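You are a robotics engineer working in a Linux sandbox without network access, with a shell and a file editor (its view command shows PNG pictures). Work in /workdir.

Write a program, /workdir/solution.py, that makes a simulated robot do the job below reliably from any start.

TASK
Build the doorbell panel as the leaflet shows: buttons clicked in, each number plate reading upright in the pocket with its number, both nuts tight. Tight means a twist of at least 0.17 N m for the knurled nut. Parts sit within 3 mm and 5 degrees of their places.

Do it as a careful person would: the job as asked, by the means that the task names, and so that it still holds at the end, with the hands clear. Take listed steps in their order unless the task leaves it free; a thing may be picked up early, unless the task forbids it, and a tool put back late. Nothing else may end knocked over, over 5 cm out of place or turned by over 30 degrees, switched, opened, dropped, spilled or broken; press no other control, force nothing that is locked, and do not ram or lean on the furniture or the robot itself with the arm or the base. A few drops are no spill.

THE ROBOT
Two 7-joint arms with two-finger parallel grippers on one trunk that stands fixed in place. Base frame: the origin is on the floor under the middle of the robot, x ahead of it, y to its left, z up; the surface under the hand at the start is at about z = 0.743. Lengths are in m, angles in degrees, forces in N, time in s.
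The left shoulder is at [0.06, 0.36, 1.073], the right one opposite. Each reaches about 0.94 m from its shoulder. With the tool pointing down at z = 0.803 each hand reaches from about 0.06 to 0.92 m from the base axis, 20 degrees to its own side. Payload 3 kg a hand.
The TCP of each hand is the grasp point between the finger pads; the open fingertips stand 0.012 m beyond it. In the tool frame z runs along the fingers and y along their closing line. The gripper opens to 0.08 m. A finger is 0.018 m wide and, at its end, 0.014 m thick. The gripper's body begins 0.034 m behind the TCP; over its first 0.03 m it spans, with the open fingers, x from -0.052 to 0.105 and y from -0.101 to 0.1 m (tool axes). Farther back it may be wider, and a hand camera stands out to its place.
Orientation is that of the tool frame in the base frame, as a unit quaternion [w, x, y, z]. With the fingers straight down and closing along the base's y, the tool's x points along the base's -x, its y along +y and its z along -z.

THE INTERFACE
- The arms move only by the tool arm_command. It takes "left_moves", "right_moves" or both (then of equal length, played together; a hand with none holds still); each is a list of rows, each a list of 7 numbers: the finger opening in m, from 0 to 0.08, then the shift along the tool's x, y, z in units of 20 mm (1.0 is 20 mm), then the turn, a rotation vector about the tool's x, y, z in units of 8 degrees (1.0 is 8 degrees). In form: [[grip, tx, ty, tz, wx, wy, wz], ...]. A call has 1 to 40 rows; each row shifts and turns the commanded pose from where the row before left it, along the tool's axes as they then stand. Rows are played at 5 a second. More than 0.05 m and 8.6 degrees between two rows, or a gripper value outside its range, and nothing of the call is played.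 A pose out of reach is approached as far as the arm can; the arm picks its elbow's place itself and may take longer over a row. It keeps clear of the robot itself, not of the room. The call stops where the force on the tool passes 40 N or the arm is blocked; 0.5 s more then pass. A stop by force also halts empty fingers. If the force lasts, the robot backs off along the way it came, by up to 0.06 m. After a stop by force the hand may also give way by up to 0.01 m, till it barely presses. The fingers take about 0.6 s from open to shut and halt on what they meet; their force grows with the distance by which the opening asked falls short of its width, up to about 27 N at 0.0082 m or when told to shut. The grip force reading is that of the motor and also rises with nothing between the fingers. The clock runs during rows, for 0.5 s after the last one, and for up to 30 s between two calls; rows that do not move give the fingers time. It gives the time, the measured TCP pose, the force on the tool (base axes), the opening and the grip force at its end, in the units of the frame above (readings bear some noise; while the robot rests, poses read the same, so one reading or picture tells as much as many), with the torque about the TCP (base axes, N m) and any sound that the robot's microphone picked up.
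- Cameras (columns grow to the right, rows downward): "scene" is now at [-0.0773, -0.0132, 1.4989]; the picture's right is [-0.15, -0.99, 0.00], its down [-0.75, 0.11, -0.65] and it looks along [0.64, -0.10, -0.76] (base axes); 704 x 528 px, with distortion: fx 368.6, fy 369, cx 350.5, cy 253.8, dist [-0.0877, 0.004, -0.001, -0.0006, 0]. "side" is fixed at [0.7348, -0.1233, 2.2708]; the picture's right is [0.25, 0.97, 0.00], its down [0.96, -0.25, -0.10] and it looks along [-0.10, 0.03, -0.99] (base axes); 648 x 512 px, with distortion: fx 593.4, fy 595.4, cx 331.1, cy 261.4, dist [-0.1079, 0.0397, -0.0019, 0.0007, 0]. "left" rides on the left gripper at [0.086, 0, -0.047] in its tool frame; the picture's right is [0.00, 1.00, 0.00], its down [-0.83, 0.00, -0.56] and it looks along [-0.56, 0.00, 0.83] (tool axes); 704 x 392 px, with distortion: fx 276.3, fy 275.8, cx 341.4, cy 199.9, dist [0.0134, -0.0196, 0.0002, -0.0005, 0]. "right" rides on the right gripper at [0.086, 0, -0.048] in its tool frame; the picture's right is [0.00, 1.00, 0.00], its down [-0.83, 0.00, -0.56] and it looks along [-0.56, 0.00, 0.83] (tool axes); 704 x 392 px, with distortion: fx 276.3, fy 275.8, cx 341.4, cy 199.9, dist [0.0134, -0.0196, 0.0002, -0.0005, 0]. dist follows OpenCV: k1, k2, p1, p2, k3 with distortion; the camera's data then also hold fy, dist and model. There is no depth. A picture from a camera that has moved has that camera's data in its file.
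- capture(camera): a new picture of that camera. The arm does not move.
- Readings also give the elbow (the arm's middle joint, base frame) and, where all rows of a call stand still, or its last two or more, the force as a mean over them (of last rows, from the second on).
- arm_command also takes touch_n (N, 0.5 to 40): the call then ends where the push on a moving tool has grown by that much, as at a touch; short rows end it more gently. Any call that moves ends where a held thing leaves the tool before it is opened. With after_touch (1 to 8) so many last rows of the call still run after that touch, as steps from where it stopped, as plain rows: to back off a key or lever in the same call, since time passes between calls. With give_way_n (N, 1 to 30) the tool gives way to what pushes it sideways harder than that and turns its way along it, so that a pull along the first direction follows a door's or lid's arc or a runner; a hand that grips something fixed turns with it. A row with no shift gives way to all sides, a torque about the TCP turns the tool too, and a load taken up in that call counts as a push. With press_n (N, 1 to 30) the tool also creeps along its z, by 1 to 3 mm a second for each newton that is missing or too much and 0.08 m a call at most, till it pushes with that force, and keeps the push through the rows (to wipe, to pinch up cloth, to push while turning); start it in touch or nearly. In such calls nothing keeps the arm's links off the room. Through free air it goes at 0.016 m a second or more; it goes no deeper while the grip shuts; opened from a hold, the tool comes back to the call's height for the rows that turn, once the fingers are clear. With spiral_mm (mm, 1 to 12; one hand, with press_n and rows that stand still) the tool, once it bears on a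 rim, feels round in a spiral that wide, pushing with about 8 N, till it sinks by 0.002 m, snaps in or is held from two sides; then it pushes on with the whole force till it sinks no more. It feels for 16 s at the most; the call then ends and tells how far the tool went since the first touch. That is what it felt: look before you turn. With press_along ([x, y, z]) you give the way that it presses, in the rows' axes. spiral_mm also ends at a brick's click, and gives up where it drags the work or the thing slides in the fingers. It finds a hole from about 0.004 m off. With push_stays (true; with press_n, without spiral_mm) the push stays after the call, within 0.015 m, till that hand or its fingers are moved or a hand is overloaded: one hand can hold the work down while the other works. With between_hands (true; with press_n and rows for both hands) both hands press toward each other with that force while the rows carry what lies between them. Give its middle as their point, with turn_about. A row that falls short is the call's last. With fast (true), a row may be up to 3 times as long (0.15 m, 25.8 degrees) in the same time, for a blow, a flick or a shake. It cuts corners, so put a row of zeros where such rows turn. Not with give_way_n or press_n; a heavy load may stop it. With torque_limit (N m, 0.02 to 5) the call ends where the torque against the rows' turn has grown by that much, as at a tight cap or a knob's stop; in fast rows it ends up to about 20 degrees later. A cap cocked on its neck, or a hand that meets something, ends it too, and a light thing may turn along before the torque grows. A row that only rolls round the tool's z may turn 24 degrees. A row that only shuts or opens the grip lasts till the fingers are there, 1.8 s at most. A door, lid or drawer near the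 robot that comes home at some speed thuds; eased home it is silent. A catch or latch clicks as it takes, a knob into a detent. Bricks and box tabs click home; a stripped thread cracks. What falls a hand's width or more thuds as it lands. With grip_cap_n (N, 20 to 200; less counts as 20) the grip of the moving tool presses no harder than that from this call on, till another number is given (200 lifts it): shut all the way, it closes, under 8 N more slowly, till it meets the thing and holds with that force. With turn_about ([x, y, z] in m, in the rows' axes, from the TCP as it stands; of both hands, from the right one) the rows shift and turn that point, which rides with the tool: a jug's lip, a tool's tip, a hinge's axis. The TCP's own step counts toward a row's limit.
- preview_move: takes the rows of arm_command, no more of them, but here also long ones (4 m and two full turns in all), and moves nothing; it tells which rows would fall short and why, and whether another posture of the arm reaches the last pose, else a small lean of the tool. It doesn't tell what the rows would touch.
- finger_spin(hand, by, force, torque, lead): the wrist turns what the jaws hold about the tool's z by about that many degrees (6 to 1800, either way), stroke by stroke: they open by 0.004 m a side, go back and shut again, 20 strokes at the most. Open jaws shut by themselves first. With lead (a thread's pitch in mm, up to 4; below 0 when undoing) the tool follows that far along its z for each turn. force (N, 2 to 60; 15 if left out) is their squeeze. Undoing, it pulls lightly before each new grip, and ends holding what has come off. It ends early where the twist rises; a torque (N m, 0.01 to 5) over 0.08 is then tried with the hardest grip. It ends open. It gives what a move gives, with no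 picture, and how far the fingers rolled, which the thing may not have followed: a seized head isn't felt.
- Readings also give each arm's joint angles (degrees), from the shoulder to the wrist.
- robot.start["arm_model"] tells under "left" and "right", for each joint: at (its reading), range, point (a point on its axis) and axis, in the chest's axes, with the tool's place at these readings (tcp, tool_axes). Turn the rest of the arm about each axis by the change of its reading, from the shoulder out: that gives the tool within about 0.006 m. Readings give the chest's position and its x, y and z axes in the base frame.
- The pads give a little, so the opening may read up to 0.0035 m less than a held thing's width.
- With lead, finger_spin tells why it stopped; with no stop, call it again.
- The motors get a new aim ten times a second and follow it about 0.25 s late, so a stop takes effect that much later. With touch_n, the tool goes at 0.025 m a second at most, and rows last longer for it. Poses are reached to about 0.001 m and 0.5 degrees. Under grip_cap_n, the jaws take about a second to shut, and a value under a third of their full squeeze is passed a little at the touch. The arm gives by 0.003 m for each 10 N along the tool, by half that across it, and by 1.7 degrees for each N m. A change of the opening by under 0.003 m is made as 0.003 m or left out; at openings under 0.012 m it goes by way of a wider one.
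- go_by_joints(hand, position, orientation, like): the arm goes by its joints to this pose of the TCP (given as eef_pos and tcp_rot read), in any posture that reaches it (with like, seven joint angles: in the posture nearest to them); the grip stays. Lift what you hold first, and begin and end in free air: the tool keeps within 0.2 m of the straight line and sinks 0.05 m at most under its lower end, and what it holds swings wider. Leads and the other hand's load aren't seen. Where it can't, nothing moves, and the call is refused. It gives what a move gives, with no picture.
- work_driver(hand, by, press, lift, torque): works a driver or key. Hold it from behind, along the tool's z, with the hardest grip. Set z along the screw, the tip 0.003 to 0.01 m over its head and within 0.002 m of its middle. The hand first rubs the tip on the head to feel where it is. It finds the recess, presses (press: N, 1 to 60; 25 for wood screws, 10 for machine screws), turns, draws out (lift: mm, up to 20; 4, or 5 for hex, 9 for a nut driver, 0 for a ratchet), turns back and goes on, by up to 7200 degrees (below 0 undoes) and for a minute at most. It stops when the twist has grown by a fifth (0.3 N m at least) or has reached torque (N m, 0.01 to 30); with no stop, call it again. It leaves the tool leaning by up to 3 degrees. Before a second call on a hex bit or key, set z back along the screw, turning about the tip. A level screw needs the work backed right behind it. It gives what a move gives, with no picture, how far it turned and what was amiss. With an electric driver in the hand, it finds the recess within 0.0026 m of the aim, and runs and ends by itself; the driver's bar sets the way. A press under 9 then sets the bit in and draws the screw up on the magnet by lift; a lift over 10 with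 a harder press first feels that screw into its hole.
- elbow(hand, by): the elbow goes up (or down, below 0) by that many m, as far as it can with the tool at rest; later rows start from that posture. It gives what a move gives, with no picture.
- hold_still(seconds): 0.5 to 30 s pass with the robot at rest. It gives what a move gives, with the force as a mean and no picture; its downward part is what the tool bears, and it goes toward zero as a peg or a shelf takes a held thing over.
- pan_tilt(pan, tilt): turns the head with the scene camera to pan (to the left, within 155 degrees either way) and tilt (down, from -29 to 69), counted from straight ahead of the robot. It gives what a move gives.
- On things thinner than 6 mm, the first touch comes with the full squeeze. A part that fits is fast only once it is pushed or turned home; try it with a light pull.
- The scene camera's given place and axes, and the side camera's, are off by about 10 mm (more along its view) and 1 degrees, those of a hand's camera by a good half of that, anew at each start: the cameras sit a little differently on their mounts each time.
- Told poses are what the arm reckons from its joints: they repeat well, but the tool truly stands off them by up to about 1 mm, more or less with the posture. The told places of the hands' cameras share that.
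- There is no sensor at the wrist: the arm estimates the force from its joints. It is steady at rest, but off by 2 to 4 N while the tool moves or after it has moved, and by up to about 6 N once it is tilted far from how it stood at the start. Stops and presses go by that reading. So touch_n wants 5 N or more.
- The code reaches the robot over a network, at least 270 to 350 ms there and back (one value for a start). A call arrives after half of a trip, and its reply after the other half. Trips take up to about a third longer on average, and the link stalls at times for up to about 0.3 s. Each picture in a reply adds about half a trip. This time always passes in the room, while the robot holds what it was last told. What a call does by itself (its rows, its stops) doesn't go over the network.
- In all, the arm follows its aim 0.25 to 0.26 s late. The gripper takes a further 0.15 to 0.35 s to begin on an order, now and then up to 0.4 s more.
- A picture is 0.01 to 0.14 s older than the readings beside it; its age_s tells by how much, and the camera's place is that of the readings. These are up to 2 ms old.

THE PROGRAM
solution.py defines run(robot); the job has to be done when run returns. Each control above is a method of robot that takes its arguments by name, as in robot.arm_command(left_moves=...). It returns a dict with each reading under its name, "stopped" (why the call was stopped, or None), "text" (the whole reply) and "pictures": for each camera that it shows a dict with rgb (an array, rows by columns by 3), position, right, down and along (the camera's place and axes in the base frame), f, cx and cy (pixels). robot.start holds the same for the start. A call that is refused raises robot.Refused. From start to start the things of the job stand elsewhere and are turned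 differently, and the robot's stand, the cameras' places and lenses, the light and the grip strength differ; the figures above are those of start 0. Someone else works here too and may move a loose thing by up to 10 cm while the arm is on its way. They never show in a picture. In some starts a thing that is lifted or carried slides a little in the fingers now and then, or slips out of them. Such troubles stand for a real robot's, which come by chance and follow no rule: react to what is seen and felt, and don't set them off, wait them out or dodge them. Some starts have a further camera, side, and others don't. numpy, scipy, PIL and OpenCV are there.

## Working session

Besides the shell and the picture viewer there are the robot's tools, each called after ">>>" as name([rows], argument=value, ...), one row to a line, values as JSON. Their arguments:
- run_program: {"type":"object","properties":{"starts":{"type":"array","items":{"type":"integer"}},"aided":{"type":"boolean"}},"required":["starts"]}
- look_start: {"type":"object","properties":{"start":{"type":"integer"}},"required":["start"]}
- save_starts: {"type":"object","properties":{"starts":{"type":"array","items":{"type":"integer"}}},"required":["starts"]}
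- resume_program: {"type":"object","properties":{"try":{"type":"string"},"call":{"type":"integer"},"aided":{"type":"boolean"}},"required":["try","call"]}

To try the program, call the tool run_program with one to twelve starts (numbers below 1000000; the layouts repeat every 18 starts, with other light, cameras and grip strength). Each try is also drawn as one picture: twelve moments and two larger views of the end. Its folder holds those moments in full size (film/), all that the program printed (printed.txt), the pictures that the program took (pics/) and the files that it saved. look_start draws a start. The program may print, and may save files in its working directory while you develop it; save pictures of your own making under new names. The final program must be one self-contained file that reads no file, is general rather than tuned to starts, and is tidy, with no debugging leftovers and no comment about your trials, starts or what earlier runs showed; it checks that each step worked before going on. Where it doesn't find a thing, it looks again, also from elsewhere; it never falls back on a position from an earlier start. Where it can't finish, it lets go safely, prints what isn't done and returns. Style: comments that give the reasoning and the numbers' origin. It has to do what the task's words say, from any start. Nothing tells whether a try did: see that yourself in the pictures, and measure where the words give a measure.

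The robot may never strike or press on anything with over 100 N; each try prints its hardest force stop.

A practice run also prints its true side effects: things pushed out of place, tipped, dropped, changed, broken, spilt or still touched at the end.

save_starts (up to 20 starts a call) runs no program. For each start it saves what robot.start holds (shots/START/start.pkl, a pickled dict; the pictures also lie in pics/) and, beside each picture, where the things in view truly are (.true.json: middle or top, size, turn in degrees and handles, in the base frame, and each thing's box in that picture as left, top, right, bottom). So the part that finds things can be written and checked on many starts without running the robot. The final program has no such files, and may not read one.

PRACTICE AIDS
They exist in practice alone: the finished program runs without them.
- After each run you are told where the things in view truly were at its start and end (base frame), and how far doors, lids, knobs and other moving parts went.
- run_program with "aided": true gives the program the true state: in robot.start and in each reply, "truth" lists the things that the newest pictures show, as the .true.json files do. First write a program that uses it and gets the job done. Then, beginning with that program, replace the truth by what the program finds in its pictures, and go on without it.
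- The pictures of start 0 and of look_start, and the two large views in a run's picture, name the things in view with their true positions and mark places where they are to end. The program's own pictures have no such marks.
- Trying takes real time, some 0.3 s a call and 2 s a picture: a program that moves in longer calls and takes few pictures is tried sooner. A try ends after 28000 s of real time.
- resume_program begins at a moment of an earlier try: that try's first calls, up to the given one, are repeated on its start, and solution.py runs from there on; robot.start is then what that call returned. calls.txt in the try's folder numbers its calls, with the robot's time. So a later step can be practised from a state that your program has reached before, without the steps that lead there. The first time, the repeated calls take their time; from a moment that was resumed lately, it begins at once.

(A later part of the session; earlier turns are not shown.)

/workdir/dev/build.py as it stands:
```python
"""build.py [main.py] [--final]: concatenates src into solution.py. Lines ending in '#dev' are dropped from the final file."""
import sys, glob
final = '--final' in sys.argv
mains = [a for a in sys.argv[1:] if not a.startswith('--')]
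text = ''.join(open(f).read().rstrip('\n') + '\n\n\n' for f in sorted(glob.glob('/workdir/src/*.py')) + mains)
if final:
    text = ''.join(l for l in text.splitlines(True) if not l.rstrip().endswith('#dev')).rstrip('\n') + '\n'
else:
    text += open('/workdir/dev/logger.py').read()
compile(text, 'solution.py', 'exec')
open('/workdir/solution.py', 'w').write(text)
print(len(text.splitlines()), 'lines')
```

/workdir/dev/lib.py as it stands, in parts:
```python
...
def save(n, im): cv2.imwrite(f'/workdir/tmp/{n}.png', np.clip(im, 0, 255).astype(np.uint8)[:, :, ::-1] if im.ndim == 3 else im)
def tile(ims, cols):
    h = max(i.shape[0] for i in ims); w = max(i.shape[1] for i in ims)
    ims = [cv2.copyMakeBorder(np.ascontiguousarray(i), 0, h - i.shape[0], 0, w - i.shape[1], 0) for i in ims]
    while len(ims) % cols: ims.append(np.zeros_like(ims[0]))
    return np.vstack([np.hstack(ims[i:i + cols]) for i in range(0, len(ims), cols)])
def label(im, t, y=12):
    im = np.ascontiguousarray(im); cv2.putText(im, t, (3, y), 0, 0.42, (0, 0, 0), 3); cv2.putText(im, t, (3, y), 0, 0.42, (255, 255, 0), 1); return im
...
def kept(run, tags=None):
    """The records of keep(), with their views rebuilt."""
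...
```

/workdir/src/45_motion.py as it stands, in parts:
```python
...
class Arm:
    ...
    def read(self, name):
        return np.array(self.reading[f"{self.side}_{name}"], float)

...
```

```bash
cd /workdir && cat dev/lib.py | head -120; cat src/22_colour.py src/34_find.py
```

```text
"""Loads the sources for offline work."""
import glob, pickle, json, os, sys, time
for _f in sorted(glob.glob('/workdir/src/*.py')): exec(compile(open(_f).read(), _f, 'exec'))
np.set_printoptions(precision=3, suppress=True, linewidth=200)
VERBOSE = [False]
def log(*a):
    if VERBOSE[0]: print(*a)
def keep(*a): pass
def chaos(*a): pass
def read_log(run):
    f = open(f'/workdir/runs/{run}/log.pkl', 'rb'); out = []
    while True:
        try: out.append(pickle.load(f))
        except EOFError: return out
def decoded(o):
    if isinstance(o, dict) and o.get('pictures'):
        o = dict(o); o['pictures'] = {n: dict(p, rgb=cv2.imdecode(np.frombuffer(p['rgb'], np.uint8), 1)) if isinstance(p['rgb'], bytes) else p for n, p in o['pictures'].items()}
    return o
def save(n, im): cv2.imwrite(f'/workdir/tmp/{n}.png', np.clip(im, 0, 255).astype(np.uint8)[:, :, ::-1] if im.ndim == 3 else im)
def tile(ims, cols):
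    h = max(i.shape[0] for i in ims); w = max(i.shape[1] for i in ims)
    ims = [cv2.copyMakeBorder(np.ascontiguousarray(i), 0, h - i.shape[0], 0, w - i.shape[1], 0) for i in ims]
    while len(ims) % cols: ims.append(np.zeros_like(ims[0]))
    return np.vstack([np.hstack(ims[i:i + cols]) for i in range(0, len(ims), cols)])
def label(im, t, y=12):
    im = np.ascontiguousarray(im); cv2.putText(im, t, (3, y), 0, 0.42, (0, 0, 0), 3); cv2.putText(im, t, (3, y), 0, 0.42, (255, 255, 0), 1); return im
class Refused(Exception): pass
class DryRobot:
    """Follows rows exactly; for checking plans without the simulator."""
    Refused = Refused
    def __init__(s, start):
        s.start = pickle.load(open(f'/workdir/shots/{start}/start.pkl', 'rb')); s.state = {k: v for k, v in s.start.items() if k != 'pictures'}
        s.kin = {n: Kinematics(s.start, n) for n in ('left', 'right')}; s.t = 0
    def arm_command(s, **k):
        n = 'left' if 'left_moves' in k else 'right'; st = s.state = dict(s.state)
        T = pose(st[n + '_eef_pos'], Rotation.from_quat(np.roll(st[n + '_tcp_rot'], -1)).as_matrix())
        path = []
        for r in np.array(k[n + '_moves']):
            assert length(r[1:4]) <= 2.5 and length(r[4:]) * 8 <= 8.6, r
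            T = T @ pose(r[1:4] * .02, Rotation.from_rotvec(np.radians(r[4:] * 8)).as_matrix()); s.t += .2; path.append(T)
        s.t += .8; s.calls = getattr(s, 'calls', 0) + 1
        st[n + '_eef_pos'] = T[:3, 3]; st[n + '_tcp_rot'] = np.roll(Rotation.from_matrix(T[:3, :3]).as_quat(), 1); st[n + '_joint angles'] = s.kin[n].follow(np.array(st[n + '_joint angles']), np.array(path))[0][-1]
        return st
    def go_by_joints(s, hand, position, orientation, like):
        s.state = dict(s.state); s.state[hand + '_joint angles'] = np.array(like); s.t += 1.5; s.postures = getattr(s, 'postures', 0) + 1; return s.state
GATHER = ['010_start0'] + [f'011_start{s}' for s in (1, 2, 3, 4, 6, 7, 8, 9, 10, 11, 14, 16)] + ['009_start13']
def load_views(run, base=None):
    L = read_log(run); st = last = L[0][2]; views = []
    if base: st = pickle.load(open(f'/workdir/runs/{base}/log.pkl', 'rb'))[2]
    for i, (n, k, o) in enumerate(L):
        if n == 'capture' and k['camera'] in ('left', 'right'):
            s = k['camera']; v = View(decoded(o)['pictures'][s]); v.side = s; v.index = i
            v.joints = np.array(last[s + '_joint angles']); v.gap = last[s + '_finger_gap']
            t0 = pose(st[s + '_eef_pos'], Rotation.from_quat(np.roll(st[s + '_tcp_rot'], -1)).as_matrix())
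            v.told_tool = v.told @ inverse(inverse(t0) @ View(st['pictures'][s]).told)
            v.read_tool = pose(last[s + '_eef_pos'], Rotation.from_quat(np.roll(last[s + '_tcp_rot'], -1)).as_matrix())
            views.append(v)
        if isinstance(o, dict) and 'left_eef_pos' in o: last = o
    return st, views
def gathered(run):
    st, views = load_views(run); d = pickle.load(open(f'/workdir/runs/{run}/prep.pkl', 'rb'))
    for v, (c, t, k) in zip(views, d['cams']): v.camera, v.tool, v.calib = c, t, k
    for side in ('left', 'right'):
        vs = [v for v in views if v.side == side]
        if vs:
            c = colour_cast(vs[:10])
            for v in vs: v.cast = c
    return views, d['truth']
def later_views(run, base):
    st, views = load_views(run, base); d = pickle.load(open(f'/workdir/runs/{base}/prep.pkl', 'rb'))
    casts = {v.side: v.cast for v in gathered(base)[0]}
    for v in views:
        c = Calibration(d['cal'][v.side][0]); c.values = d['cal'][v.side][1]; c.apply(v); v.cast = casts[v.side]
    return views, d['truth']
def crop(v, p, half, size=300, draw=None):
    """A virtual camera turned toward p, showing +-half metres."""
    p = np.array(p, float); z = unit(p - v.eye); x = unit(np.cross(z, v.camera[:3, 1])); y = np.cross(z, x)
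    g = np.linspace(-half, half, size); P = p + g[None, :, None] * x + g[:, None, None] * y
    im = np.ascontiguousarray(sample(v.rgb, v.project(P), cv2.INTER_CUBIC))
    for pts, col in (draw or []):
        r = pts - v.eye; r = r * (length(p - v.eye) / (r @ z))[:, None]
        for a, b in zip((r @ x / half + 1) * (size - 1) / 2, (r @ y / half + 1) * (size - 1) / 2): cv2.circle(im, (int(a * 8), int(b * 8)), 5, col, -1, cv2.LINE_AA, 3)
    return im

PAL = np.array([(60,60,90),(110,120,110),(255,255,160),(255,255,255),(190,190,190),(0,0,0),(255,0,0),(255,140,0),(200,180,0),(0,200,0),(0,200,200),(0,0,255),(150,0,220),(255,130,200)], np.uint8)

def culprit(arm, joints, reached=None):
    if reached is not None and not reached.all(): return 'unreached at %d/%d %s' % (np.argmin(reached), len(reached), joints[np.argmin(reached)].round())
    c, r = arm.spheres(joints); o, sz = arm.other.spheres(arm.other.read('joint angles')); large = sz > .02
    opts = {'other': (length(c[:, :, None] - o[large]) - sz[large] - .06).min(2) - r, 'room': arm.room.clearance(c) - r + 1e-6}
    for i, (lo, hi) in enumerate(FURNITURE): opts['box%d' % i] = box_distance(c, lo, hi) - r
    k = min(opts, key=lambda k: opts[k].min()); i, j = np.unravel_index(np.argmin(opts[k]), opts[k].shape)
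    return '%s %.3f row %d/%d sphere %d at %s' % (k, opts[k].min(), i, len(joints), j, c[i, j].round(2))

def kept(run, tags=None):
    """The records of keep(), with their views rebuilt."""
    L = [e for e in read_log(run) if not isinstance(e[2], str)]; f = open(f'/workdir/runs/{run}/keep.pkl', 'rb'); out = []; SH = {s.name: s for s in KIT}
    P = {a['side']: a['panel'] for a in pickle.load(open(glob.glob(f'/workdir/runs/{run}/state_*.pkl')[0], 'rb'))['arms']}
    while True:
        try: r = pickle.load(f)
        except EOFError: return out
        if tags and r['tag'] not in tags: continue
        vs = []
        for d in r['views']:
            n, k, o = L[d['n']]; v = View(decoded(o)['pictures'][k['camera']]); v.side = k['camera']; v.truth = o.get('truth')
            v.camera, v.tool, v.gap, v.cast, v.n = d['camera'], d['tool'], d['gap'], d['cast'], d['n']; v.panel = P[v.side]; vs.append(v)
        out.append(dict(r, views=vs, shape=SH[r['name']], run=run))
def outline(shape, frame, v):
    return placed(frame, shape.visible_edges(placed(inverse(frame), v.eye[None])[0])[0])
def inventory_at(run, step):
    st = pickle.load(open(f'/workdir/runs/{run}/state_{step}.pkl', 'rb')); SH = {s.name: s for s in KIT}
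    room = Room(); room.leaflet = st['leaflet']; inv = Inventory(room)
    inv.loose, inv.fitted = ([Part(SH[n], f) for n, f, _ in st[k]] for k in ('loose', 'fitted')); return inv
def job_at(run, step):
    """A dry job in the state of a checkpoint."""
    S = pickle.load(open(f'/workdir/runs/{run}/state_{step}.pkl', 'rb')); r = DryRobot(0); r.start = S['start'] or pickle.load(open(f'/workdir/runs/{run}/log.pkl', 'rb'))[2]
    r.kin = {n: Kinematics(r.start, n) for n in ('left', 'right')}; job = Job(r); job.inventory = inventory_at(run, step); job.room = job.inventory.room; job.room.margin = .015
    arms = [Arm(r, a['side'], job.room, a['panel']) for a in S['arms']]; arms[0].other, arms[1].other = arms[1], arms[0]
    for arm, a in zip(arms, S['arms']): arm.rest, arm.ready, arm.reading, arm.commanded = a['rest'], a['ready'], a['reading'], a['commanded']
    job.arms = [a for a in arms if a.ready]; return job
# ======================================================================================
# Telling materials by colour
# ======================================================================================

# A tint is (log red/green, log blue/green), counted from that of grey. It stays the same in
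# light and shade. The figures are medians over hand pictures of each material.
MAT_TINT, WOOD_TINT, TAPE_TINT = np.array([[-0.18, -0.13], [0.17, -0.26], [-0.01, 0.04]])
WOOD_LIGHTER = 0.37  # than the mat, in log brightness
# For each colour: the direction of its tint, the spread of that, and the least strength.
# The strength parts green from the mat, orange from the wood, yellow from a blend of the two.
HUES = {"red": (-12, 15, 0.3), "orange": (-50, 17, 0.45), "yellow": (-86, 19, 0.28), "green": (-139, 18, 0.33),
        "teal": (-179, 18, 0.24), "blue": (124, 28, 0.2), "purple": (64, 18, 0.2), "pink": (20, 16, 0.18)}
LABELS = ["unseen", "ground", "mixed", "white", "grey", "black", *HUES]


def evidence(**weights):
    """How much each label speaks for a material (1) or against it (-1)."""
    weights = {"unseen": 0, "ground": -1, "mixed": 0.2, "white": 0, "grey": 0, "black": 0, **weights}
    return np.array([weights.get(label, -0.5) for label in LABELS], np.float32)


EVIDENCE = {**{colour: evidence(**{colour: 1}) for colour in HUES},
            "brass": evidence(yellow=1, orange=0.5, mixed=0.3, white=-0.3),
            "white": evidence(white=1, grey=0.8, black=0.3, mixed=0.3),
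            "black": evidence(black=1, grey=0.7, white=-0.3),
            "steel": evidence(white=1, grey=1, black=1, mixed=1, ground=-0.6),
            "mirror": evidence(white=1, grey=1, black=1, mixed=1, ground=-0.1),
            "hole": evidence(black=1, mixed=0.5, white=-0.5, ground=0),
            "window": evidence(ground=1, white=-1, grey=-0.5)}


def tints(rgb):
    logs = np.log(rgb + np.float32(8))
    return logs[..., ::2] - logs[..., 1:2]


def colour_cast(views):
    """The tint that a camera gives to grey, from the mat around the panel."""
    points = plane(-PANEL_HALF - 0.045, PANEL_HALF + 0.045, 5 * MM, MAT_Z)
    points = points[~inside(points, [-PANEL_HALF, PANEL_HALF], 0.02)]
    return np.median(np.concatenate([tints(view.colours(points[view.sees(points)])) for view in views]), 0) - MAT_TINT


def label_pixels(view):
    """For each pixel, its index into LABELS."""
    smooth = cv2.GaussianBlur(view.rgb.astype(np.float32), (0, 0), 0.7)
    tint, bright = tints(smooth) - np.float32(view.cast), np.log(smooth.max(2) + 8)
    strength, hue = length(tint), np.degrees(np.arctan2(tint[..., 1], tint[..., 0]))
    size = bright.shape[::-1]

    def enlarged(coarse):
        return cv2.resize(coarse.astype(np.float32), size)

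    rays = view.rays(plane((1.5, 1.5), np.array(size) - 2.5, 4)[..., :2])
    high, low = view.on_level(rays, MAT_Z), view.on_level(rays, BENCH_Z)
    mat = (enlarged(inside(high, MAT, 10 * MM)) > 0) & (length(tint - MAT_TINT) < 0.08)
    wood = (enlarged(inside(high, MAT, -3 * MM)) < 1) & (length(tint - WOOD_TINT) < 0.11)

    # Brightness counts against that of the mat in the same light; 4.85 is its usual level.
    level, weight = (cv2.GaussianBlur(each[::4, ::4].astype(np.float32), (0, 0), 10)
                     for each in (bright * (mat | wood) - WOOD_LIGHTER * wood, mat | wood))
    bright -= enlarged((level + 4.85e-3) / (weight + 1e-3))
    tape = (enlarged(inside(low, TAPE, 4 * MM)) > 0) & (length(tint - TAPE_TINT) < 0.06) & (bright < 0.4)

    labels = np.full(bright.shape, LABELS.index("mixed"), np.uint8)
    for name, least in (("black", -9), ("grey", -0.1), ("white", 0.25)):
        labels[(strength < 0.13) & (bright > least)] = LABELS.index(name)
    for name, (direction, spread, least) in HUES.items():
        labels[(strength > least) & (np.abs(wrapped(hue - direction)) < spread)] = LABELS.index(name)
    panel = np.any([inside(view.on_level(rays, z), [-PANEL_HALF, PANEL_HALF], MM) for z in (0, MAT_Z / 2, MAT_Z)], 0)
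    printed = inside(view.on_level(rays, FLOOR), [POCKETS[3] - (0.025, 0.012), POCKETS[4] + (0.025, 0.012)])
    printed |= length(view.on_level(rays, FLOOR)[..., :2] - SPEAKER_WELL) < 0.025
    panel = (enlarged(panel) > 0) & (strength < 0.18)
    labels[panel & (enlarged(printed) > 0)] = LABELS.index("unseen")  # white there may be print or a part
    labels[mat | wood | tape | (panel & (bright < 0.25))] = LABELS.index("ground")
    return labels * view.usable * (enlarged(inside(low, BENCH, -6 * MM)) > 0.5)
RANDOM = np.random.default_rng(0)
LEVEL = np.array([3 * MM, 3 * MM, 0.3 * MM, 0.01, 0.01, 6])  # spreads for a part that lies flat
ANY_WAY = np.array([3 * MM, 3 * MM, 3 * MM, 10, 10, 10])
# The strokes of "FLAT" on a label, and a bar for the digit: x, y of both ends in mm.
LETTERING = np.array([[-13, -2.7, -13, 2.8], [-13, 2.6, -9.6, 2.6], [-13, 0, -9.8, 0], [-7.7, 2.8, -7.7, -2.4],
                      [-7.7, -2.4, -4.2, -2.4], [-3, -2.7, -0.7, 2.8], [-0.7, 2.8, 1.7, -2.7], [-2, -1, 0.7, -1],
                      [2.1, 2.6, 6.5, 2.6], [4.3, 2.6, 4.3, -2.7], [11.7, 2.6, 11.7, -2.6]]) * MM


def ground_height(points):
    heights = np.where(inside(points, MAT), MAT_Z, BENCH_Z)
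    on_panel = inside(points, [-PANEL_HALF, PANEL_HALF])
    spots = points[on_panel][:, None, :2]
    heights[on_panel] = FLOOR * ((np.abs(spots - POCKETS) < POCKET_HALF).all(2) | (length(spots - SOCKETS) < SOCKET_RADIUS)
                                 | (length(spots - SPEAKER_WELL) < WELL_RADIUS)).any(1)
    return heights


def lowered(shape, frames, surface=ground_height):
    """The frames moved up or down till the part touches the surface."""
    points = placed(frames, np.r_[shape.hull, shape.skin])
    return shift(z=(surface(points) - points[..., 2]).max(-1)) @ frames


def colour_match(shape, frames, views):
    """For each frame, how much of the part's area shows the right colours, and how much shows."""
    matching, shown = 0, 1e-6
    for view in views:
        labels = view.labels(placed(frames, shape.skin))
        areas = shape.shown(placed(inverse(frames), view.eye[None])[:, 0]) * (labels > 0) / len(views)
        matching += np.sum(areas * shape.evidence[np.arange(len(shape.skin)), labels], 1)
        shown += areas.sum(1)
    return matching, shown


def edge_match(shape, frames, views):
    """For frames that differ little, the share of the part's edges that the pictures confirm."""
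    found, expected = 0.0, 1e-6
    for view in views:
        points, tangents, trust = shape.visible_edges(placed(inverse(frames[0]), view.eye[None])[0])
        trust = trust * view.sees(placed(frames[0], points))
        normals = view.across(placed(frames[0], points), rotated(frames[0], tangents))[1]
        found += np.tanh(view.contrast(view.project(placed(frames, points)), normals) / 0.09) @ trust
        expected += trust.sum()
    return found / expected


def quality(shape, frame, views):
    """Near 1 for a true fit, under 0.5 for a false one."""
    matching, shown = colour_match(shape, frame[None], views)
    return np.cbrt(matching / np.maximum(shown, 0.4) * edge_match(shape, frame[None], views) ** 2)[0]


def climb(score, frame, spread, rounds=5):
    """Random search for a higher score, in steps that shrink. The spread is as for refine()."""
    for size in np.geomspace(1, 0.25, rounds):
        moves = RANDOM.normal(size=(36, 6)) * np.r_[spread[:3], np.radians(spread[3:])] * size
        moves[0] = 0
        trials = nudged(frame, moves)
        frame = trials[np.argmax(score(trials))]
    return frame


def likeness(shape, frames, views):
    return 0.6 * colour_match(shape, frames, views)[0] + edge_match(shape, frames, views)


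def ways_to_lie(shape, place, surface):
    """For each way of lying near a place: poses (by heading first), and whether they are level."""
    ring = turn(Z, np.arange(0, 360, 45))[:, :3, 0]
    spots = place * [1, 1, 0] + 0.25 * shape.radius * np.r_[[0 * X], ring]
    grounds = surface(place + shape.radius * np.array([0.8 * ring, 0.4 * ring]))
    for rest in shape.rests:
        yaws = [0] if shape.round and abs(rest[2, 2]) > 0.99 else np.arange(0, 360, 15)
        turned = turn(Z, yaws)[:, None] @ rest
        for ground in np.unique(grounds):
            yield pose(spots + (ground - placed(rest, shape.hull)[:, 2].min()) * Z) @ turned, True
        if np.ptp(grounds):  # it may lean on the step
            leans, downhill = ((15, 30, 55) if rest[2, 2] > 0.99 else (20,)), ring
            if shape is FACE_PLATE:
                leans, downhill = (6, 10, 16), unit(-(grounds[:1] - grounds[0].mean()) @ ring)
            for lean in leans:
                tipping = turn(np.cross(Z, downhill), lean)[:, None]
                yield lowered(shape, pose(spots) @ tipping @ turned[:, None], surface), False


def locate(shape, place, views, surface, effort=2):
    """The pose of a part near a place, however it lies. More effort follows up more guesses."""
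    def by_colour(frames):
        return colour_match(shape, frames, views)[0]

    def by_both(frames):
        return likeness(shape, frames, views)

    def spread(level):
        step, lean = 0.1 * shape.radius, 0 if level else shape.wobble
        return np.array([step, step, lean * 0.15 * MM, lean, lean, 4 + shape.wobble])

    def finish(frame, level):
        for size in (0.5, 0.12) if shape is FACE_PLATE else (0.5,):
            frame = climb(by_both, frame, size * spread(level), 4)
        frame = refine(shape, frame, views, LEVEL if level else ANY_WAY, (3, 2, 1.5))
        # A free fit always scores a little higher, so it has to be clearly better.
        return by_both(frame[None])[0] - (0 if level else 0.06), frame

    guesses = []
    for frames, level in ways_to_lie(shape, place, surface):
        # Colours hardly tell one end from the other, so each range of headings gets a guess.
        for sector in np.array_split(frames, min(len(frames), effort)):
            sector = sector.reshape(-1, 4, 4)
            frame = climb(by_colour, sector[np.argmax(by_colour(sector))], spread(level), 3)
            guesses.append((by_both(frame[None])[0], frame, level))
    fits = [finish(frame, level) for _, frame, level in sorted(guesses, key=lambda guess: -guess[0])[:effort + 1]]
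    best = max(fits, key=lambda fit: fit[0])
    leaning = finish(best[1], False)  # on another part
    locate.fits = [(round(float(s), 2), round(angle_between(f[:3, 2], Z))) for s, f in fits + [leaning]] #dev
    return leaning[1] if leaning[0] > best[0] + 0.03 else best[1]


def legibility(frame, views):
    """Above zero if the plate's label reads along its x axis, below if it reads the other way."""
    window = plane((-14.5 * MM, -4 * MM), (14.5 * MM, 4 * MM), 0.5 * MM, 8.2 * MM).reshape(-1, 3)
    share = np.linspace(0, 1, 12)[:, None, None]
    strokes = (share * LETTERING[:, :2] + (1 - share) * LETTERING[:, 2:]).reshape(-1, 2)
    ink = np.exp(-(length(window[:, None, :2] - strokes).min(1) / MM) ** 2)
    points, votes = placed(frame, window), [0.0]
    for view in views:
        if view.sees(points).all() and angle_between(view.eye - frame[:3, 3], frame[:3, 2]) < 70:
            dark = -view.colours(points).mean(1)
            votes.append(np.corrcoef(dark, ink)[0, 1] - np.corrcoef(dark, ink[::-1])[0, 1])
    return max(votes, key=abs)


def best_views(views, place, count=3):
    """The views that show a place best: from near by and from above."""
    showing = [view for view in views if view.sees(place + 12 * MM * np.array([X, -X, Y, -Y])).all()]
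    return sorted(showing, key=lambda view: length(view.eye - place) ** 2 / (view.eye - place)[2])[:count]


def likely_places(shape, views, raster):
    """Points of the raster where the views agree on the part's main colour, the surest first."""
    table = np.maximum(EVIDENCE[shape.prisms[0].material], 0)
    votes, weights = 0, 1e-9
    for view in views:
        labels = view.labels(raster)
        weight = (labels > 0) * unit(view.eye - raster)[..., 2] ** 2
        votes, weights = votes + weight * table[labels], weights + weight
    step = raster[0, 1, 0] - raster[0, 0, 0]
    core, around = (cv2.GaussianBlur((votes / np.maximum(weights, 0.5)) ** 2, (0, 0), share * shape.radius / step)
                    for share in (0.35, 1.2))
    heat = core - around
    peaks = (heat >= cv2.dilate(heat, np.ones((5, 5)))) & (heat > 0.08)
    return raster[peaks][np.argsort(-heat[peaks])]


def find_leaflet(views):
    """The middle of the leaflet's lower edge, with z up along the paper; or None."""
    x, z = grid(np.linspace(-0.57, 0.57, 58) * LEAFLET_SIZE[0], np.array([-15, -9, -4, 4, 9, 15, 40]) * MM)
    paper = np.where((np.abs(x) < LEAFLET_SIZE[0] / 2) & (z > 0), 1, -1)
    table = EVIDENCE["white"].round()

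    def score(frames):
        labels = np.array([view.labels(placed(frames, np.c_[x, 0 * x, z])) for view in views])
        return np.mean(table[labels].sum(0) / np.maximum((labels > 0).sum(0), 1) * paper, 1)

    across, back, yaw = grid(np.arange(-0.2, 0.21, 0.05), np.arange(0.15, 0.36, 0.012), np.arange(-24, 25, 4))
    frames = shift(across, back, BENCH_Z) @ turn(Z, yaw) @ turn(X, -LEAFLET_LEAN)
    frame = climb(score, frames[np.argmax(score(frames))], [0.025, 0.006, 0, 0, 0, 2], 9)
    return frame if score(frame[None])[0] > 0.6 else None
```

```bash
cd /workdir && cat src/20_view.py src/30_shapes.py src/32_fit.py
```

```text
# ======================================================================================
# Pictures
# ======================================================================================

def sample(image, pixels, interpolation=cv2.INTER_LINEAR):
    """The image's values at an array of pixel positions of any shape."""
    flat = pixels.reshape(-1, 2).astype(np.float32)
    count = len(flat)
    block = np.zeros((count // 1024 + 1, 1024, 2), np.float32)  # remap limits each side
    block.reshape(-1, 2)[:count] = flat
    values = cv2.remap(image, block, None, interpolation, borderMode=cv2.BORDER_CONSTANT)
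    return values.reshape(-1, *image.shape[2:])[:count].reshape(pixels.shape[:-1] + image.shape[2:])


def plane(low, high, step, z=0.0):
    """A level raster of points: rows run along y, columns along x."""
    x, y = np.meshgrid(np.arange(low[0], high[0] + step / 2, step),
                       np.arange(low[1], high[1] + step / 2, step))
    return np.stack([x, y, np.full_like(x, z)], -1)


def finger_blocks(gap):
    """Corners (tool frame) of each finger's pad and of the slanted stem behind it."""
    pad = [(0, TIP), (FINGER_THICKNESS, TIP), (0, -7 * MM), (FINGER_THICKNESS, -7 * MM)]
    stem = [(9 * MM, -5 * MM), (16 * MM, -5 * MM), (16 * MM, -24 * MM), (27 * MM, -24 * MM)]
    return [np.array([[x, side * (gap / 2 + y), z] for y, z in outline
                      for x in (-FINGER_HALF_WIDTH, FINGER_HALF_WIDTH)])
            for side in (-1, 1) for outline in (pad, stem)]


class View:
    """One picture and the camera that took it."""

    def __init__(self, picture):
        self.rgb = np.asarray(picture["rgb"], np.uint8)
        axes = np.array([picture["right"], picture["down"], picture["along"]]).T
        self.told = pose(picture["position"], Rotation.from_matrix(axes).as_matrix())
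        self.camera = self.told
        self.focal = np.array([picture["f"], picture.get("fy", picture["f"])])
        self.centre = np.array([picture["cx"], picture["cy"]]) - 0.5  # told from the corner
        self.distortion = np.array(picture.get("dist", np.zeros(5)), float)
        self.told_tool = self.tool = self.gap = self.cast = None  # known for a hand's picture
        self._usable = self._slopes = None

    @property
    def eye(self):
        return self.camera[:3, 3]

    def project(self, points):
        local = (points - self.eye) @ self.camera[:3, :3]
        depth = np.maximum(local[..., 2], 1e-4)
        x, y = local[..., 0] / depth, local[..., 1] / depth
        # The lens model folds back beyond the picture's corners, so it is frozen there.
        r2 = np.minimum(x * x + y * y, 2.6)
        k1, k2, p1, p2, k3 = self.distortion
        gain = 1 + r2 * (k1 + r2 * (k2 + r2 * k3)) + np.clip(2 * (p1 * y + p2 * x), -0.1, 0.1)
        return (np.stack([x * gain + p2 * r2, y * gain + p1 * r2], -1)
                * self.focal + self.centre)

    def rays(self, pixels):
        wanted = (pixels - self.centre) / self.focal
        flat = cv2.undistortPoints(wanted.reshape(-1, 1, 2), np.eye(3), self.distortion)
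        flat = flat.reshape(pixels.shape)
        return unit(rotated(self.camera, np.concatenate([flat, np.ones_like(flat[..., :1])], -1)))

    def on_level(self, rays, z):
        """Where the rays meet the level z."""
        return self.eye + rays * ((z - self.eye[2]) / np.minimum(rays[..., 2], -1e-3))[..., None]

    @property
    def usable(self):
        """Mask of the pixels that show neither the border nor the hand's own fingers."""
        if self._usable is None:
            self._usable = np.zeros(self.rgb.shape[:2], np.uint8)
            self._usable[3:-3, 3:-3] = 1
            if self.tool is not None:
                for block in finger_blocks(self.gap):
                    self.paint(self._usable, placed(self.tool, block), 0, margin=3)
        return self._usable

    def paint(self, mask, points, value, margin=0):
        """Fills the outline of a convex body in a mask."""
        pixels = np.clip(self.project(points), -3000, 3000)
        hull = cv2.convexHull(np.round(pixels).astype(np.int32))
        cv2.fillConvexPoly(mask, hull, value)
        if margin:
            cv2.polylines(mask, [hull], True, value, 2 * margin)

    def sees(self, points):
        return sample(self.usable, self.project(points), cv2.INTER_NEAREST) > 0

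    def colours(self, points):
        return sample(self.rgb, self.project(points)).astype(np.float32)

    def label_map(self):
        return label_pixels(self)

    def labels(self, points):
        return sample(self.label_map, self.project(points), cv2.INTER_NEAREST)

    def blank(self, part):
        """Takes a part's own colours out of the labels. What lies on it in other colours stays."""
        outline = np.zeros_like(self.usable)
        corners = placed(part.frame, part.shape.hull)
        if self.sees(corners).any():
            self.paint(outline, corners, 1, margin=2)
            self.label_map[(outline > 0) & (part.shape.evidence.max(0) > 0)[self.label_map]] = 0

    @property
    def slopes(self):
        """Gradients of log colour across and down (times 10000), which don't depend on the light."""
        if self._slopes is None:
            logs = np.log(cv2.GaussianBlur(self.rgb.astype(np.float32), (0, 0), 0.8) + 20)
            self._slopes = [cv2.Sobel(logs, cv2.CV_32F, dx, 1 - dx, scale=1e4 / 8).astype(np.int16)
                            for dx in (1, 0)]
        return self._slopes

    def across(self, points, tangents):
        """Pixels of points on edges, and the unit normals of those edges in the picture."""
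        pixels = self.project(points)
        along = unit(self.project(points + 0.2 * MM * tangents) - pixels)
        return pixels, np.stack([-along[..., 1], along[..., 0]], -1)

    def contrast(self, pixels, normals):
        """The colour gradient along the normals, less what runs across them."""
        gx, gy = (sample(g, pixels) * np.float32(1e-4) for g in self.slopes)
        nx, ny = normals[..., :1].astype(np.float32), normals[..., 1:].astype(np.float32)
        return np.maximum(length(gx * nx + gy * ny) - length(gx * ny - gy * nx), 0)

    def snap(self, pixels, normals, reach):
        """Moves expected edge pixels along their normals onto the nearest strong edge.

        Returns the new pixels and their contrast.
        """
        steps = np.arange(-reach - 0.5, reach + 0.6, 0.5)
        line = pixels[:, None] + steps[:, None] * normals[:, None]
        strength = self.contrast(line, normals[:, None])
        peaks = (strength[:, 1:-1] >= strength[:, :-2]) & (strength[:, 1:-1] > strength[:, 2:])
        strength, steps = strength[:, 1:-1] * peaks, steps[1:-1]
        best = np.argmax(np.sqrt(strength) * np.exp(-(steps / reach) ** 2), 1)
        # The lens blurs in linear light: only there is the steepest point the true edge.
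        near = steps[best][:, None] + np.arange(-2.0, 2.1, 0.25)
        line = pixels[:, None] + near[..., None] * normals[:, None]
        light = sample(self.rgb.astype(np.float32), line, cv2.INTER_CUBIC) ** 2
        slope = length(light[:, 2:] - light[:, :-2])
        weight = np.maximum(slope - 0.7 * slope.max(1, keepdims=True), 0) + 1e-6
        offset = np.sum(weight * near[:, 1:-1], 1) / weight.sum(1)
        return pixels + offset[:, None] * normals, strength[np.arange(len(best)), best]


# ======================================================================================
# Finding the back panel, and calibrating a hand on it
# ======================================================================================

PANEL_RIM = 20 * MM  # of mat around the panel that is part of its template


def panel_template(step):
    """Brightness and greenness of the empty panel, seen from above."""
    points = plane(-PANEL_HALF - PANEL_RIM, PANEL_HALF + PANEL_RIM, step)
    on_mat = ~inside(points, [-PANEL_HALF, PANEL_HALF])
    bright = 0.45 * on_mat + 0.45 * (length(points[..., :2] - SPEAKER_WELL) < 23 * MM)
    for pocket, socket in zip(POCKETS, SOCKETS):
        for half, gain in (((23 * MM, 11 * MM), 0.4), ((4 * MM, 7 * MM), 0.45)):
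            bright += gain * inside(points, [pocket - half, pocket + half])
        bright += 0.5 * (length(points[..., :2] - socket) < 4 * MM)
    return cv2.GaussianBlur(np.dstack([bright, 0.45 * on_mat]).astype(np.float32), (0, 0), 1)


def match_panel(view, frame, reach, yaws, step):
    """Best match of the panel's template within reach of the frame's origin: score, pose."""
    template = panel_template(step)
    points = placed(frame, plane((-reach, -reach), (reach, reach), step))
    seen = view.sees(points)
    if not seen.any():
        return 0.0, frame
    logs = np.log(view.colours(points) + 10)
    green = np.clip(2 * logs[..., 1] - logs[..., 0] - logs[..., 2], 0, 0.6)
    picture = np.dstack([logs.mean(2), green])
    blank = np.median(picture[seen], 0)
    picture[~seen] = blank
    middle = (len(picture) - 1) / 2
    best = 0.0, frame
    for yaw in yaws:
        spin = cv2.getRotationMatrix2D((middle, middle), float(yaw), 1)
        level = cv2.warpAffine(picture, spin, picture.shape[:2], borderValue=blank.tolist())
        scores = cv2.matchTemplate(level, template, cv2.TM_CCOEFF_NORMED)
        # A blank area correlates with anything, so half the template's contrast is asked.
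        power = cv2.matchTemplate(level, template, cv2.TM_CCOEFF)
        scores[power < 0.4 * template.var((0, 1)).sum() * template[..., 0].size] = 0
        _, score, _, corner = cv2.minMaxLoc(scores)
        if score > best[0]:
            x, y = (np.array(corner) - middle) * step + PANEL_HALF + PANEL_RIM
            best = score, frame @ turn(Z, yaw) @ shift(x, y)
    return best


def find_digits(view, panel):
    """Numbers and pixels of the centroids of the pockets' digits that the view shows."""
    window = plane((-9 * MM, -10 * MM), (9 * MM, 10 * MM), 0.25 * MM)
    numbers, pixels = [], []
    for number, centre in enumerate(DIGITS):
        for _ in range(4):
            points = placed(panel, centre + window)
            grey = view.colours(points).min(2)
            dark, light = np.percentile(grey, [35, 97])
            ink = np.clip(2 * (grey - dark) / (light - dark + 1e-6) - 0.5, 0, 1) + 1e-9
            centre = centre + np.tensordot(ink, window, 2) / ink.sum()
        cut_off = max(ink[[0, -1]].max(), ink[:, [0, -1]].max()) > 0.3
        # The pocket's rim hides part of a digit that is seen too much aslant.
        sight = rotated(inverse(panel), view.eye - points[0, 0])
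        steep = abs(sight[0]) < 2.5 * sight[2] and abs(sight[1]) < 0.75 * sight[2]
        if light > 1.3 * dark and steep and not cut_off and view.sees(points).all():
            numbers.append(number)
            pixels.append(view.project(placed(panel, centre[None]))[0])
    return numbers, np.reshape(pixels, (-1, 2))


def find_outline(view, panel):
    """Points on the panel's top edges that stand against the mat: points, pixels, normals."""
    share = np.linspace(-0.9, 0.9, 8)
    outward = np.repeat([X, -X, Y, -Y], len(share), 0)
    tangents = np.cross(Z, outward)
    points = (outward + np.tile(share, 4)[:, None] * tangents) * [*PANEL_HALF, 0]
    there = placed(panel, points)
    pixels, normals = view.across(there, rotated(panel, tangents))
    pixels, contrast = view.snap(pixels, normals, 4)
    wall_hidden = np.sum((view.eye - there) * rotated(panel, outward), 1) < -10 * MM
    good = view.sees(there) & wall_hidden & (contrast > 0.04)
    return points[good], pixels[good], normals[good]


# ======================================================================================
# The parts' shapes
# ======================================================================================

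class Prism:
    """An upright cylinder (radius) or box (two half widths) of a part. Sizes are in mm.

    One without height is a mark on a face. Trust is less for rounded or mirroring edges,
    which don't show quite where they are.
    """

    def __init__(self, half, bottom, top, material, centre=(0, 0), trust=1.0, facing=1):
        self.half, self.centre = np.atleast_1d(half) * MM, np.array([*centre, 0]) * MM
        self.bottom, self.top = bottom * MM, top * MM
        self.material, self.trust, self.facing = material, trust, facing
        self.round, self.flat = len(self.half) == 1, bottom == top

    def distance(self, points):
        across = (points - self.centre)[..., :2]
        across = length(across)[..., None] if self.round else np.abs(across)
        along = np.maximum(self.bottom - points[..., 2:], points[..., 2:] - self.top)
        excess = np.concatenate([across - self.half, along], -1)
        deepest = np.maximum(np.maximum(excess[..., 0], excess[..., 1]), excess[..., -1])
        return length(np.maximum(excess, 0)) + np.minimum(deepest, 0)

    def corners(self, sides):
        if self.round:
            return self.centre + self.half * turn(Z, np.arange(sides) * 360 / sides)[:, :3, 0]
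        return self.centre + np.array([[1, -1, 0], [1, 1, 0], [-1, 1, 0], [-1, -1, 0]]) * [*self.half, 0]

    def edges(self, spacing):
        """Rows of: point, tangent, the normals of the two faces, sharpness, trust."""
        rows = []

        def line(a, b, one, other, sharp):
            count = max(1, round(length(b - a) / spacing))
            for share in (np.arange(count) + 0.5) / count:
                rows.append([*(a + share * (b - a)), *unit(b - a), *one, *other, sharp, self.trust])

        sides = max(16, round(6.3 * self.half[0] / spacing))
        ring = self.corners(sides)
        if self.round:  # the middles of the polygon's sides are to lie on the circle
            ring = self.centre + (ring - self.centre) / np.cos(np.pi / sides)
        ends = [(self.top, self.facing)] if self.flat else [(self.top, 1), (self.bottom, -1)]
        for (a, b), (z, up) in itertools.product(zip(ring, np.roll(ring, -1, 0)), ends):
            line(a + z * Z, b + z * Z, up * Z, up * Z if self.flat else unit(np.cross(b - a, Z)), True)
        if not self.flat:
            ring = self.corners(48)
            normals = unit(np.cross(ring - np.roll(ring, 1, 0), Z))
            for corner, one, other in zip(ring, normals, np.roll(normals, -1, 0)):
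                line(corner + self.bottom * Z, corner + self.top * Z, one, other, not self.round)
        return np.array(rows)


class Shape:
    """A kind of part. Its origin is the middle of its outline and height, z points up.

    Sizes are in mm. The sides are the ways to grip it, as the heading of the closing line
    and the width there; the first one suits its seat. The fingertips go past the handle by depth.
    """

    def __init__(self, name, height, prisms, spacing, rests, sides, depth, self_righting=30, handle=(0, 0, 0)):
        self.name, self.height, self.prisms = name, height * MM, prisms
        self.sides, self.depth, self.handle = sides, depth * MM, np.array(handle) * MM
        self.self_righting = self_righting  # it falls back onto its foot from this tilt
        self.solids = [prism for prism in prisms if not prism.flat]
        self.round = all(prism.round for prism in prisms)
        self.rests = np.array(rests)  # the ways in which it can lie on a level top
        self.edges = np.concatenate([prism.edges(spacing * MM) for prism in prisms])
        self.hull = np.concatenate([solid.corners(16) + z * Z for solid in self.solids
                                    for z in (solid.bottom, solid.top)])
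        self.radius = length(self.hull).max()
        self.skin, self.normals, self.materials = self.cover(1.6 * spacing * MM)
        self.evidence = np.array([EVIDENCE[material] for material in self.materials])
        self.wobble = np.degrees(2.5 * MM / self.radius)  # what a fit of its tilt may be off by
        self._shown = {}

    def distance(self, points):
        return np.min([solid.distance(points) for solid in self.solids], 0)

    def relief(self, points):
        """The height of the upright part's top at each point; -1 beside it and in its windows."""
        heights = np.full(points.shape[:-1], -1.0)
        for prism in self.prisms:
            over = prism.distance(points * [1, 1, 0] + prism.top * Z) <= 0
            heights[over] = -1 if prism.material == "window" else prism.top
        return heights

    def cover(self, spacing):
        """Evenly spread points on the surface, their normals and their materials."""
        ticks = np.arange(-self.radius, self.radius, spacing)
        # A skew lattice meets all faces alike.
        points = rotated(turn(unit(np.array([1, 2, 3])), 50), np.stack(grid(ticks, ticks, ticks), 1))
        points = points[np.abs(self.distance(points)) < spacing / 2]
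        normals = unit(np.stack([self.distance(points + 1e-5 * axis) - self.distance(points)
                                 for axis in (X, Y, Z)], 1))
        points = points - self.distance(points)[:, None] * normals
        materials = np.full(len(points), self.prisms[0].material, object)
        for prism in self.prisms:
            # A mark may stand a little proud of the face that bears it.
            onto = points * [1, 1, 0] + prism.top * Z if prism.flat else points
            bears = (prism.distance(onto) < 0.01 * MM) & (length(onto - points) < 2 * MM)
            points[bears], materials[bears] = onto[bears], prism.material
        if self.name == "nut":  # its flat faces are polished
            materials[(materials == "steel") & (np.abs(normals[:, 2]) > 0.7)] = "mirror"
        return points, normals, materials

    def unhidden(self, points, eye):
        """Which of the points on the part the part itself doesn't hide from the eye."""
        way = np.geomspace(0.7 * MM, 50 * MM, 14)[:, None, None] * unit(eye - points)
        return self.distance(points + way).min(0) > -0.05 * MM

    def visible_edges(self, eye):
        """Points, tangents and trust of the edges that show from the eye (part's frame)."""
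        sight = unit(eye - self.edges[:, :3])
        one, other = (np.sum(sight * self.edges[:, i:i + 3], 1) > 0 for i in (6, 9))
        edges = self.edges[np.where(self.edges[:, 12] > 0, one | other, one ^ other)]
        edges = edges[self.unhidden(edges[:, :3], eye)]
        return edges[:, :3], edges[:, 3:6], edges[:, 13]

    def shown(self, eyes):
        """For each eye (part's frame), the area with which each point of the skin shows."""
        sights = unit(eyes)
        cells, which = np.unique(np.round(4 * sights), axis=0, return_inverse=True)
        for cell in map(tuple, cells):
            if cell not in self._shown:
                far = 0.15 * unit(np.array(cell))
                self._shown[cell] = self.unhidden(self.skin + 0.7 * MM * self.normals, far)
        table = np.array([self._shown[cell] for cell in map(tuple, cells)])
        return np.maximum(sights @ self.normals.T, 0) * table[which.ravel()] * (4 / len(self.skin))


def tipped(*degrees):
    return [turn(X, angle) for angle in degrees]


SPEAKER = Shape("speaker", 16, [Prism(23, -7.5, 7.5, "black")], 4, tipped(0, 90), [(0, 46)], 0.5, 45)
BUTTON = Shape("button", 19, [Prism(8, -9.2, 6.7, "brass"), Prism(5.65, 8.3, 8.3, "white")],
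               1.7, tipped(0, 90, 180), [(0, 16)], 1, 34)
NUT = Shape("nut", 16, [Prism(12.3, -3, 8, "steel"), Prism(7, -8, -3, "steel", trust=0.5),
                        Prism(3.35, 8, 8, "hole"), Prism(3.35, -8, -8, "hole", facing=-1)],
            1.8, tipped(0, 43, 90, 180), [(0, 24.6)], 0, 30)
PLATE_COLOURS = ["red", "orange", "yellow", "green", "teal", "blue", "purple", "pink"]  # 1 to 8
PLATES = [Shape(f"plate {number}", 16,
                [Prism((23.7, 10.7), -8, -3.9, colour, trust=0.4), Prism((21.7, 8.7), -3.9, 7.7, colour, trust=0.6),
                 Prism((16, 6), 8.2, 8.2, "white")],
                2.5, tipped(0, 100, 180) + [turn(Y, 100)], [(90, 18.5), (0, 46)], 0.5, 45)
          for number, colour in enumerate(PLATE_COLOURS, 1)]
BACK_PANEL = Shape("back panel", 0, [Prism(PANEL_HALF / MM, MAT_Z / MM, 0, "black")], 8, tipped(0), [], 0)
BAR_X = 26 * MM
FACE_PLATE = Shape("face plate", 24,
                   [Prism(PANEL_HALF / MM, -12, -9.7, "steel"), Prism((6, 60), -9.7, 11, "white", (BAR_X / MM, 0), 0.2),
                    Prism(27, -9.7, 3, "steel", SPEAKER_WELL / MM, 0.2)]
                   + [Prism(half, -9.7, -9.7, "window", centre / MM) for half, centres in
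                      (((23.25, 10.3), POCKETS), (9.4, SOCKETS), (4.2, STUDS)) for centre in centres],
                   7, tipped(0), [(0, 14)], 1, handle=(BAR_X / MM, 0, 3))
def edge_matches(shape, frame, view, reach):
    """The part's visible edge points, the pixels they snap to, their normals and weights."""
    points, tangents, trust = shape.visible_edges(placed(inverse(frame), view.eye[None])[0])
    seen = view.sees(placed(frame, points))
    pixels, normals = view.across(placed(frame, points[seen]), rotated(frame, tangents[seen]))
    pixels, contrast = view.snap(pixels, normals, reach)
    return points[seen], pixels, normals, trust[seen] * np.clip(contrast / 0.08 - 0.15, 0, 1)


def refine(shape, frame, views, spread, reaches=(4, 2.5, 1.5, 1.5)):
    """Moves the part's edges onto the pictures' edges.

    The spread says how far it may shift (m) and turn (degrees) along each of the views' axes.
    """
    spread = np.r_[spread[:3], np.radians(spread[3:])]
    scaled = np.zeros(6)
    for reach in reaches:
        current = nudged(frame, scaled * spread)
        probes = nudged(current, 1e-5 * np.eye(6))
        misses, slopes, weights = [], [], []
        for view in views:
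            points, pixels, normals, weight = edge_matches(shape, current, view, reach)
            miss = np.sum((view.project(placed(current, points)) - pixels) * normals, -1)
            probed = np.sum((view.project(placed(probes, points)) - pixels) * normals, -1)
            misses.append(miss)
            slopes.append((probed - miss).T / 1e-5 * spread)
            weights.append(weight)
        misses, slopes, weights = (np.concatenate(each) for each in (misses, slopes, weights))
        step = np.zeros(6)
        for tolerance in (reach, reach / 2, reach / 3, reach / 3):  # stray edges count ever less
            weighted = slopes.T * (weights / (1 + ((misses + slopes @ step) / tolerance) ** 2))
            step = -np.linalg.solve(weighted @ slopes + np.eye(6), weighted @ misses + scaled)
        scaled += step
    return nudged(frame, scaled * spread)
```

```bash
cd /workdir && cat > tmp/a.py <<'EOF'
exec(open('/workdir/dev/lib.py').read())
ims=[]
for s in (85,21,26,35,41,46):
    r=kept(f'028_start{s}',['final'])[-1]
    v=r['views'][0]
    ims.append(label(v.rgb.copy(),str(s)))
save('a',tile(ims,2))
EOF
python3 tmp/a.py
```

```text
(no output)
```

View /workdir/tmp/a.png

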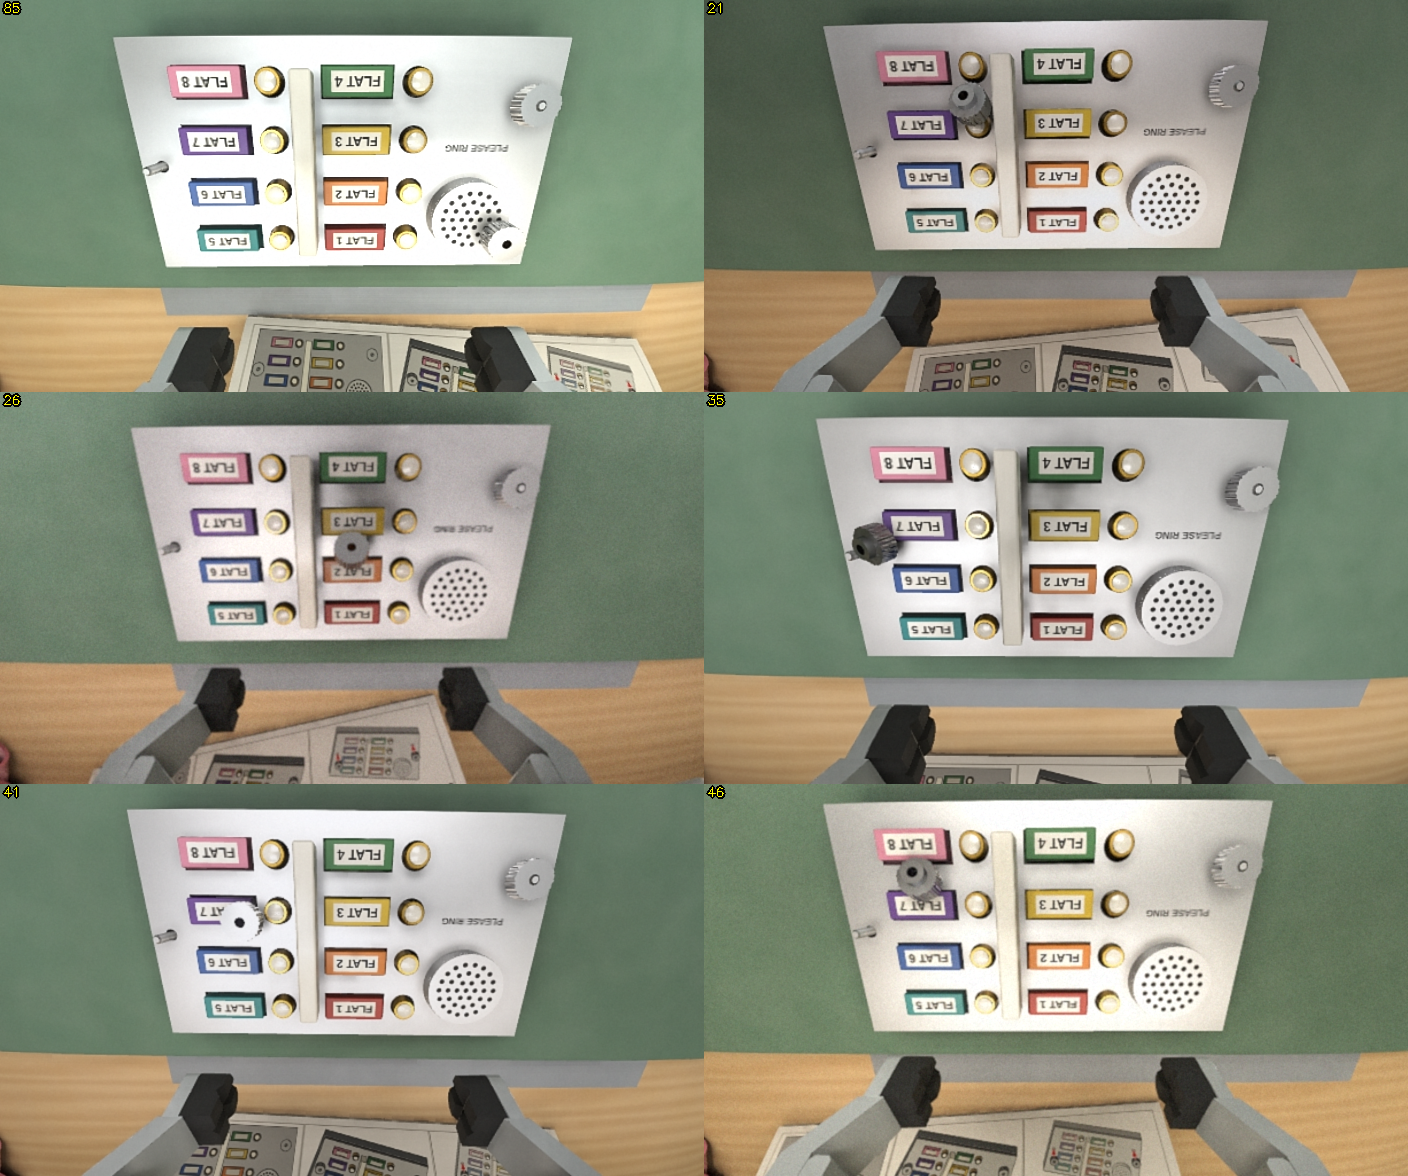

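```bash
cd /workdir && mv tmp/chaos.json tmp/chaos_off.json && python3 dev/build.py && df -h /workdir | tail -1 && du -sh runs
```

```text
2293 lines
/dev/vda        252G  7.9G   74G  10% /
5.8G	runs
```

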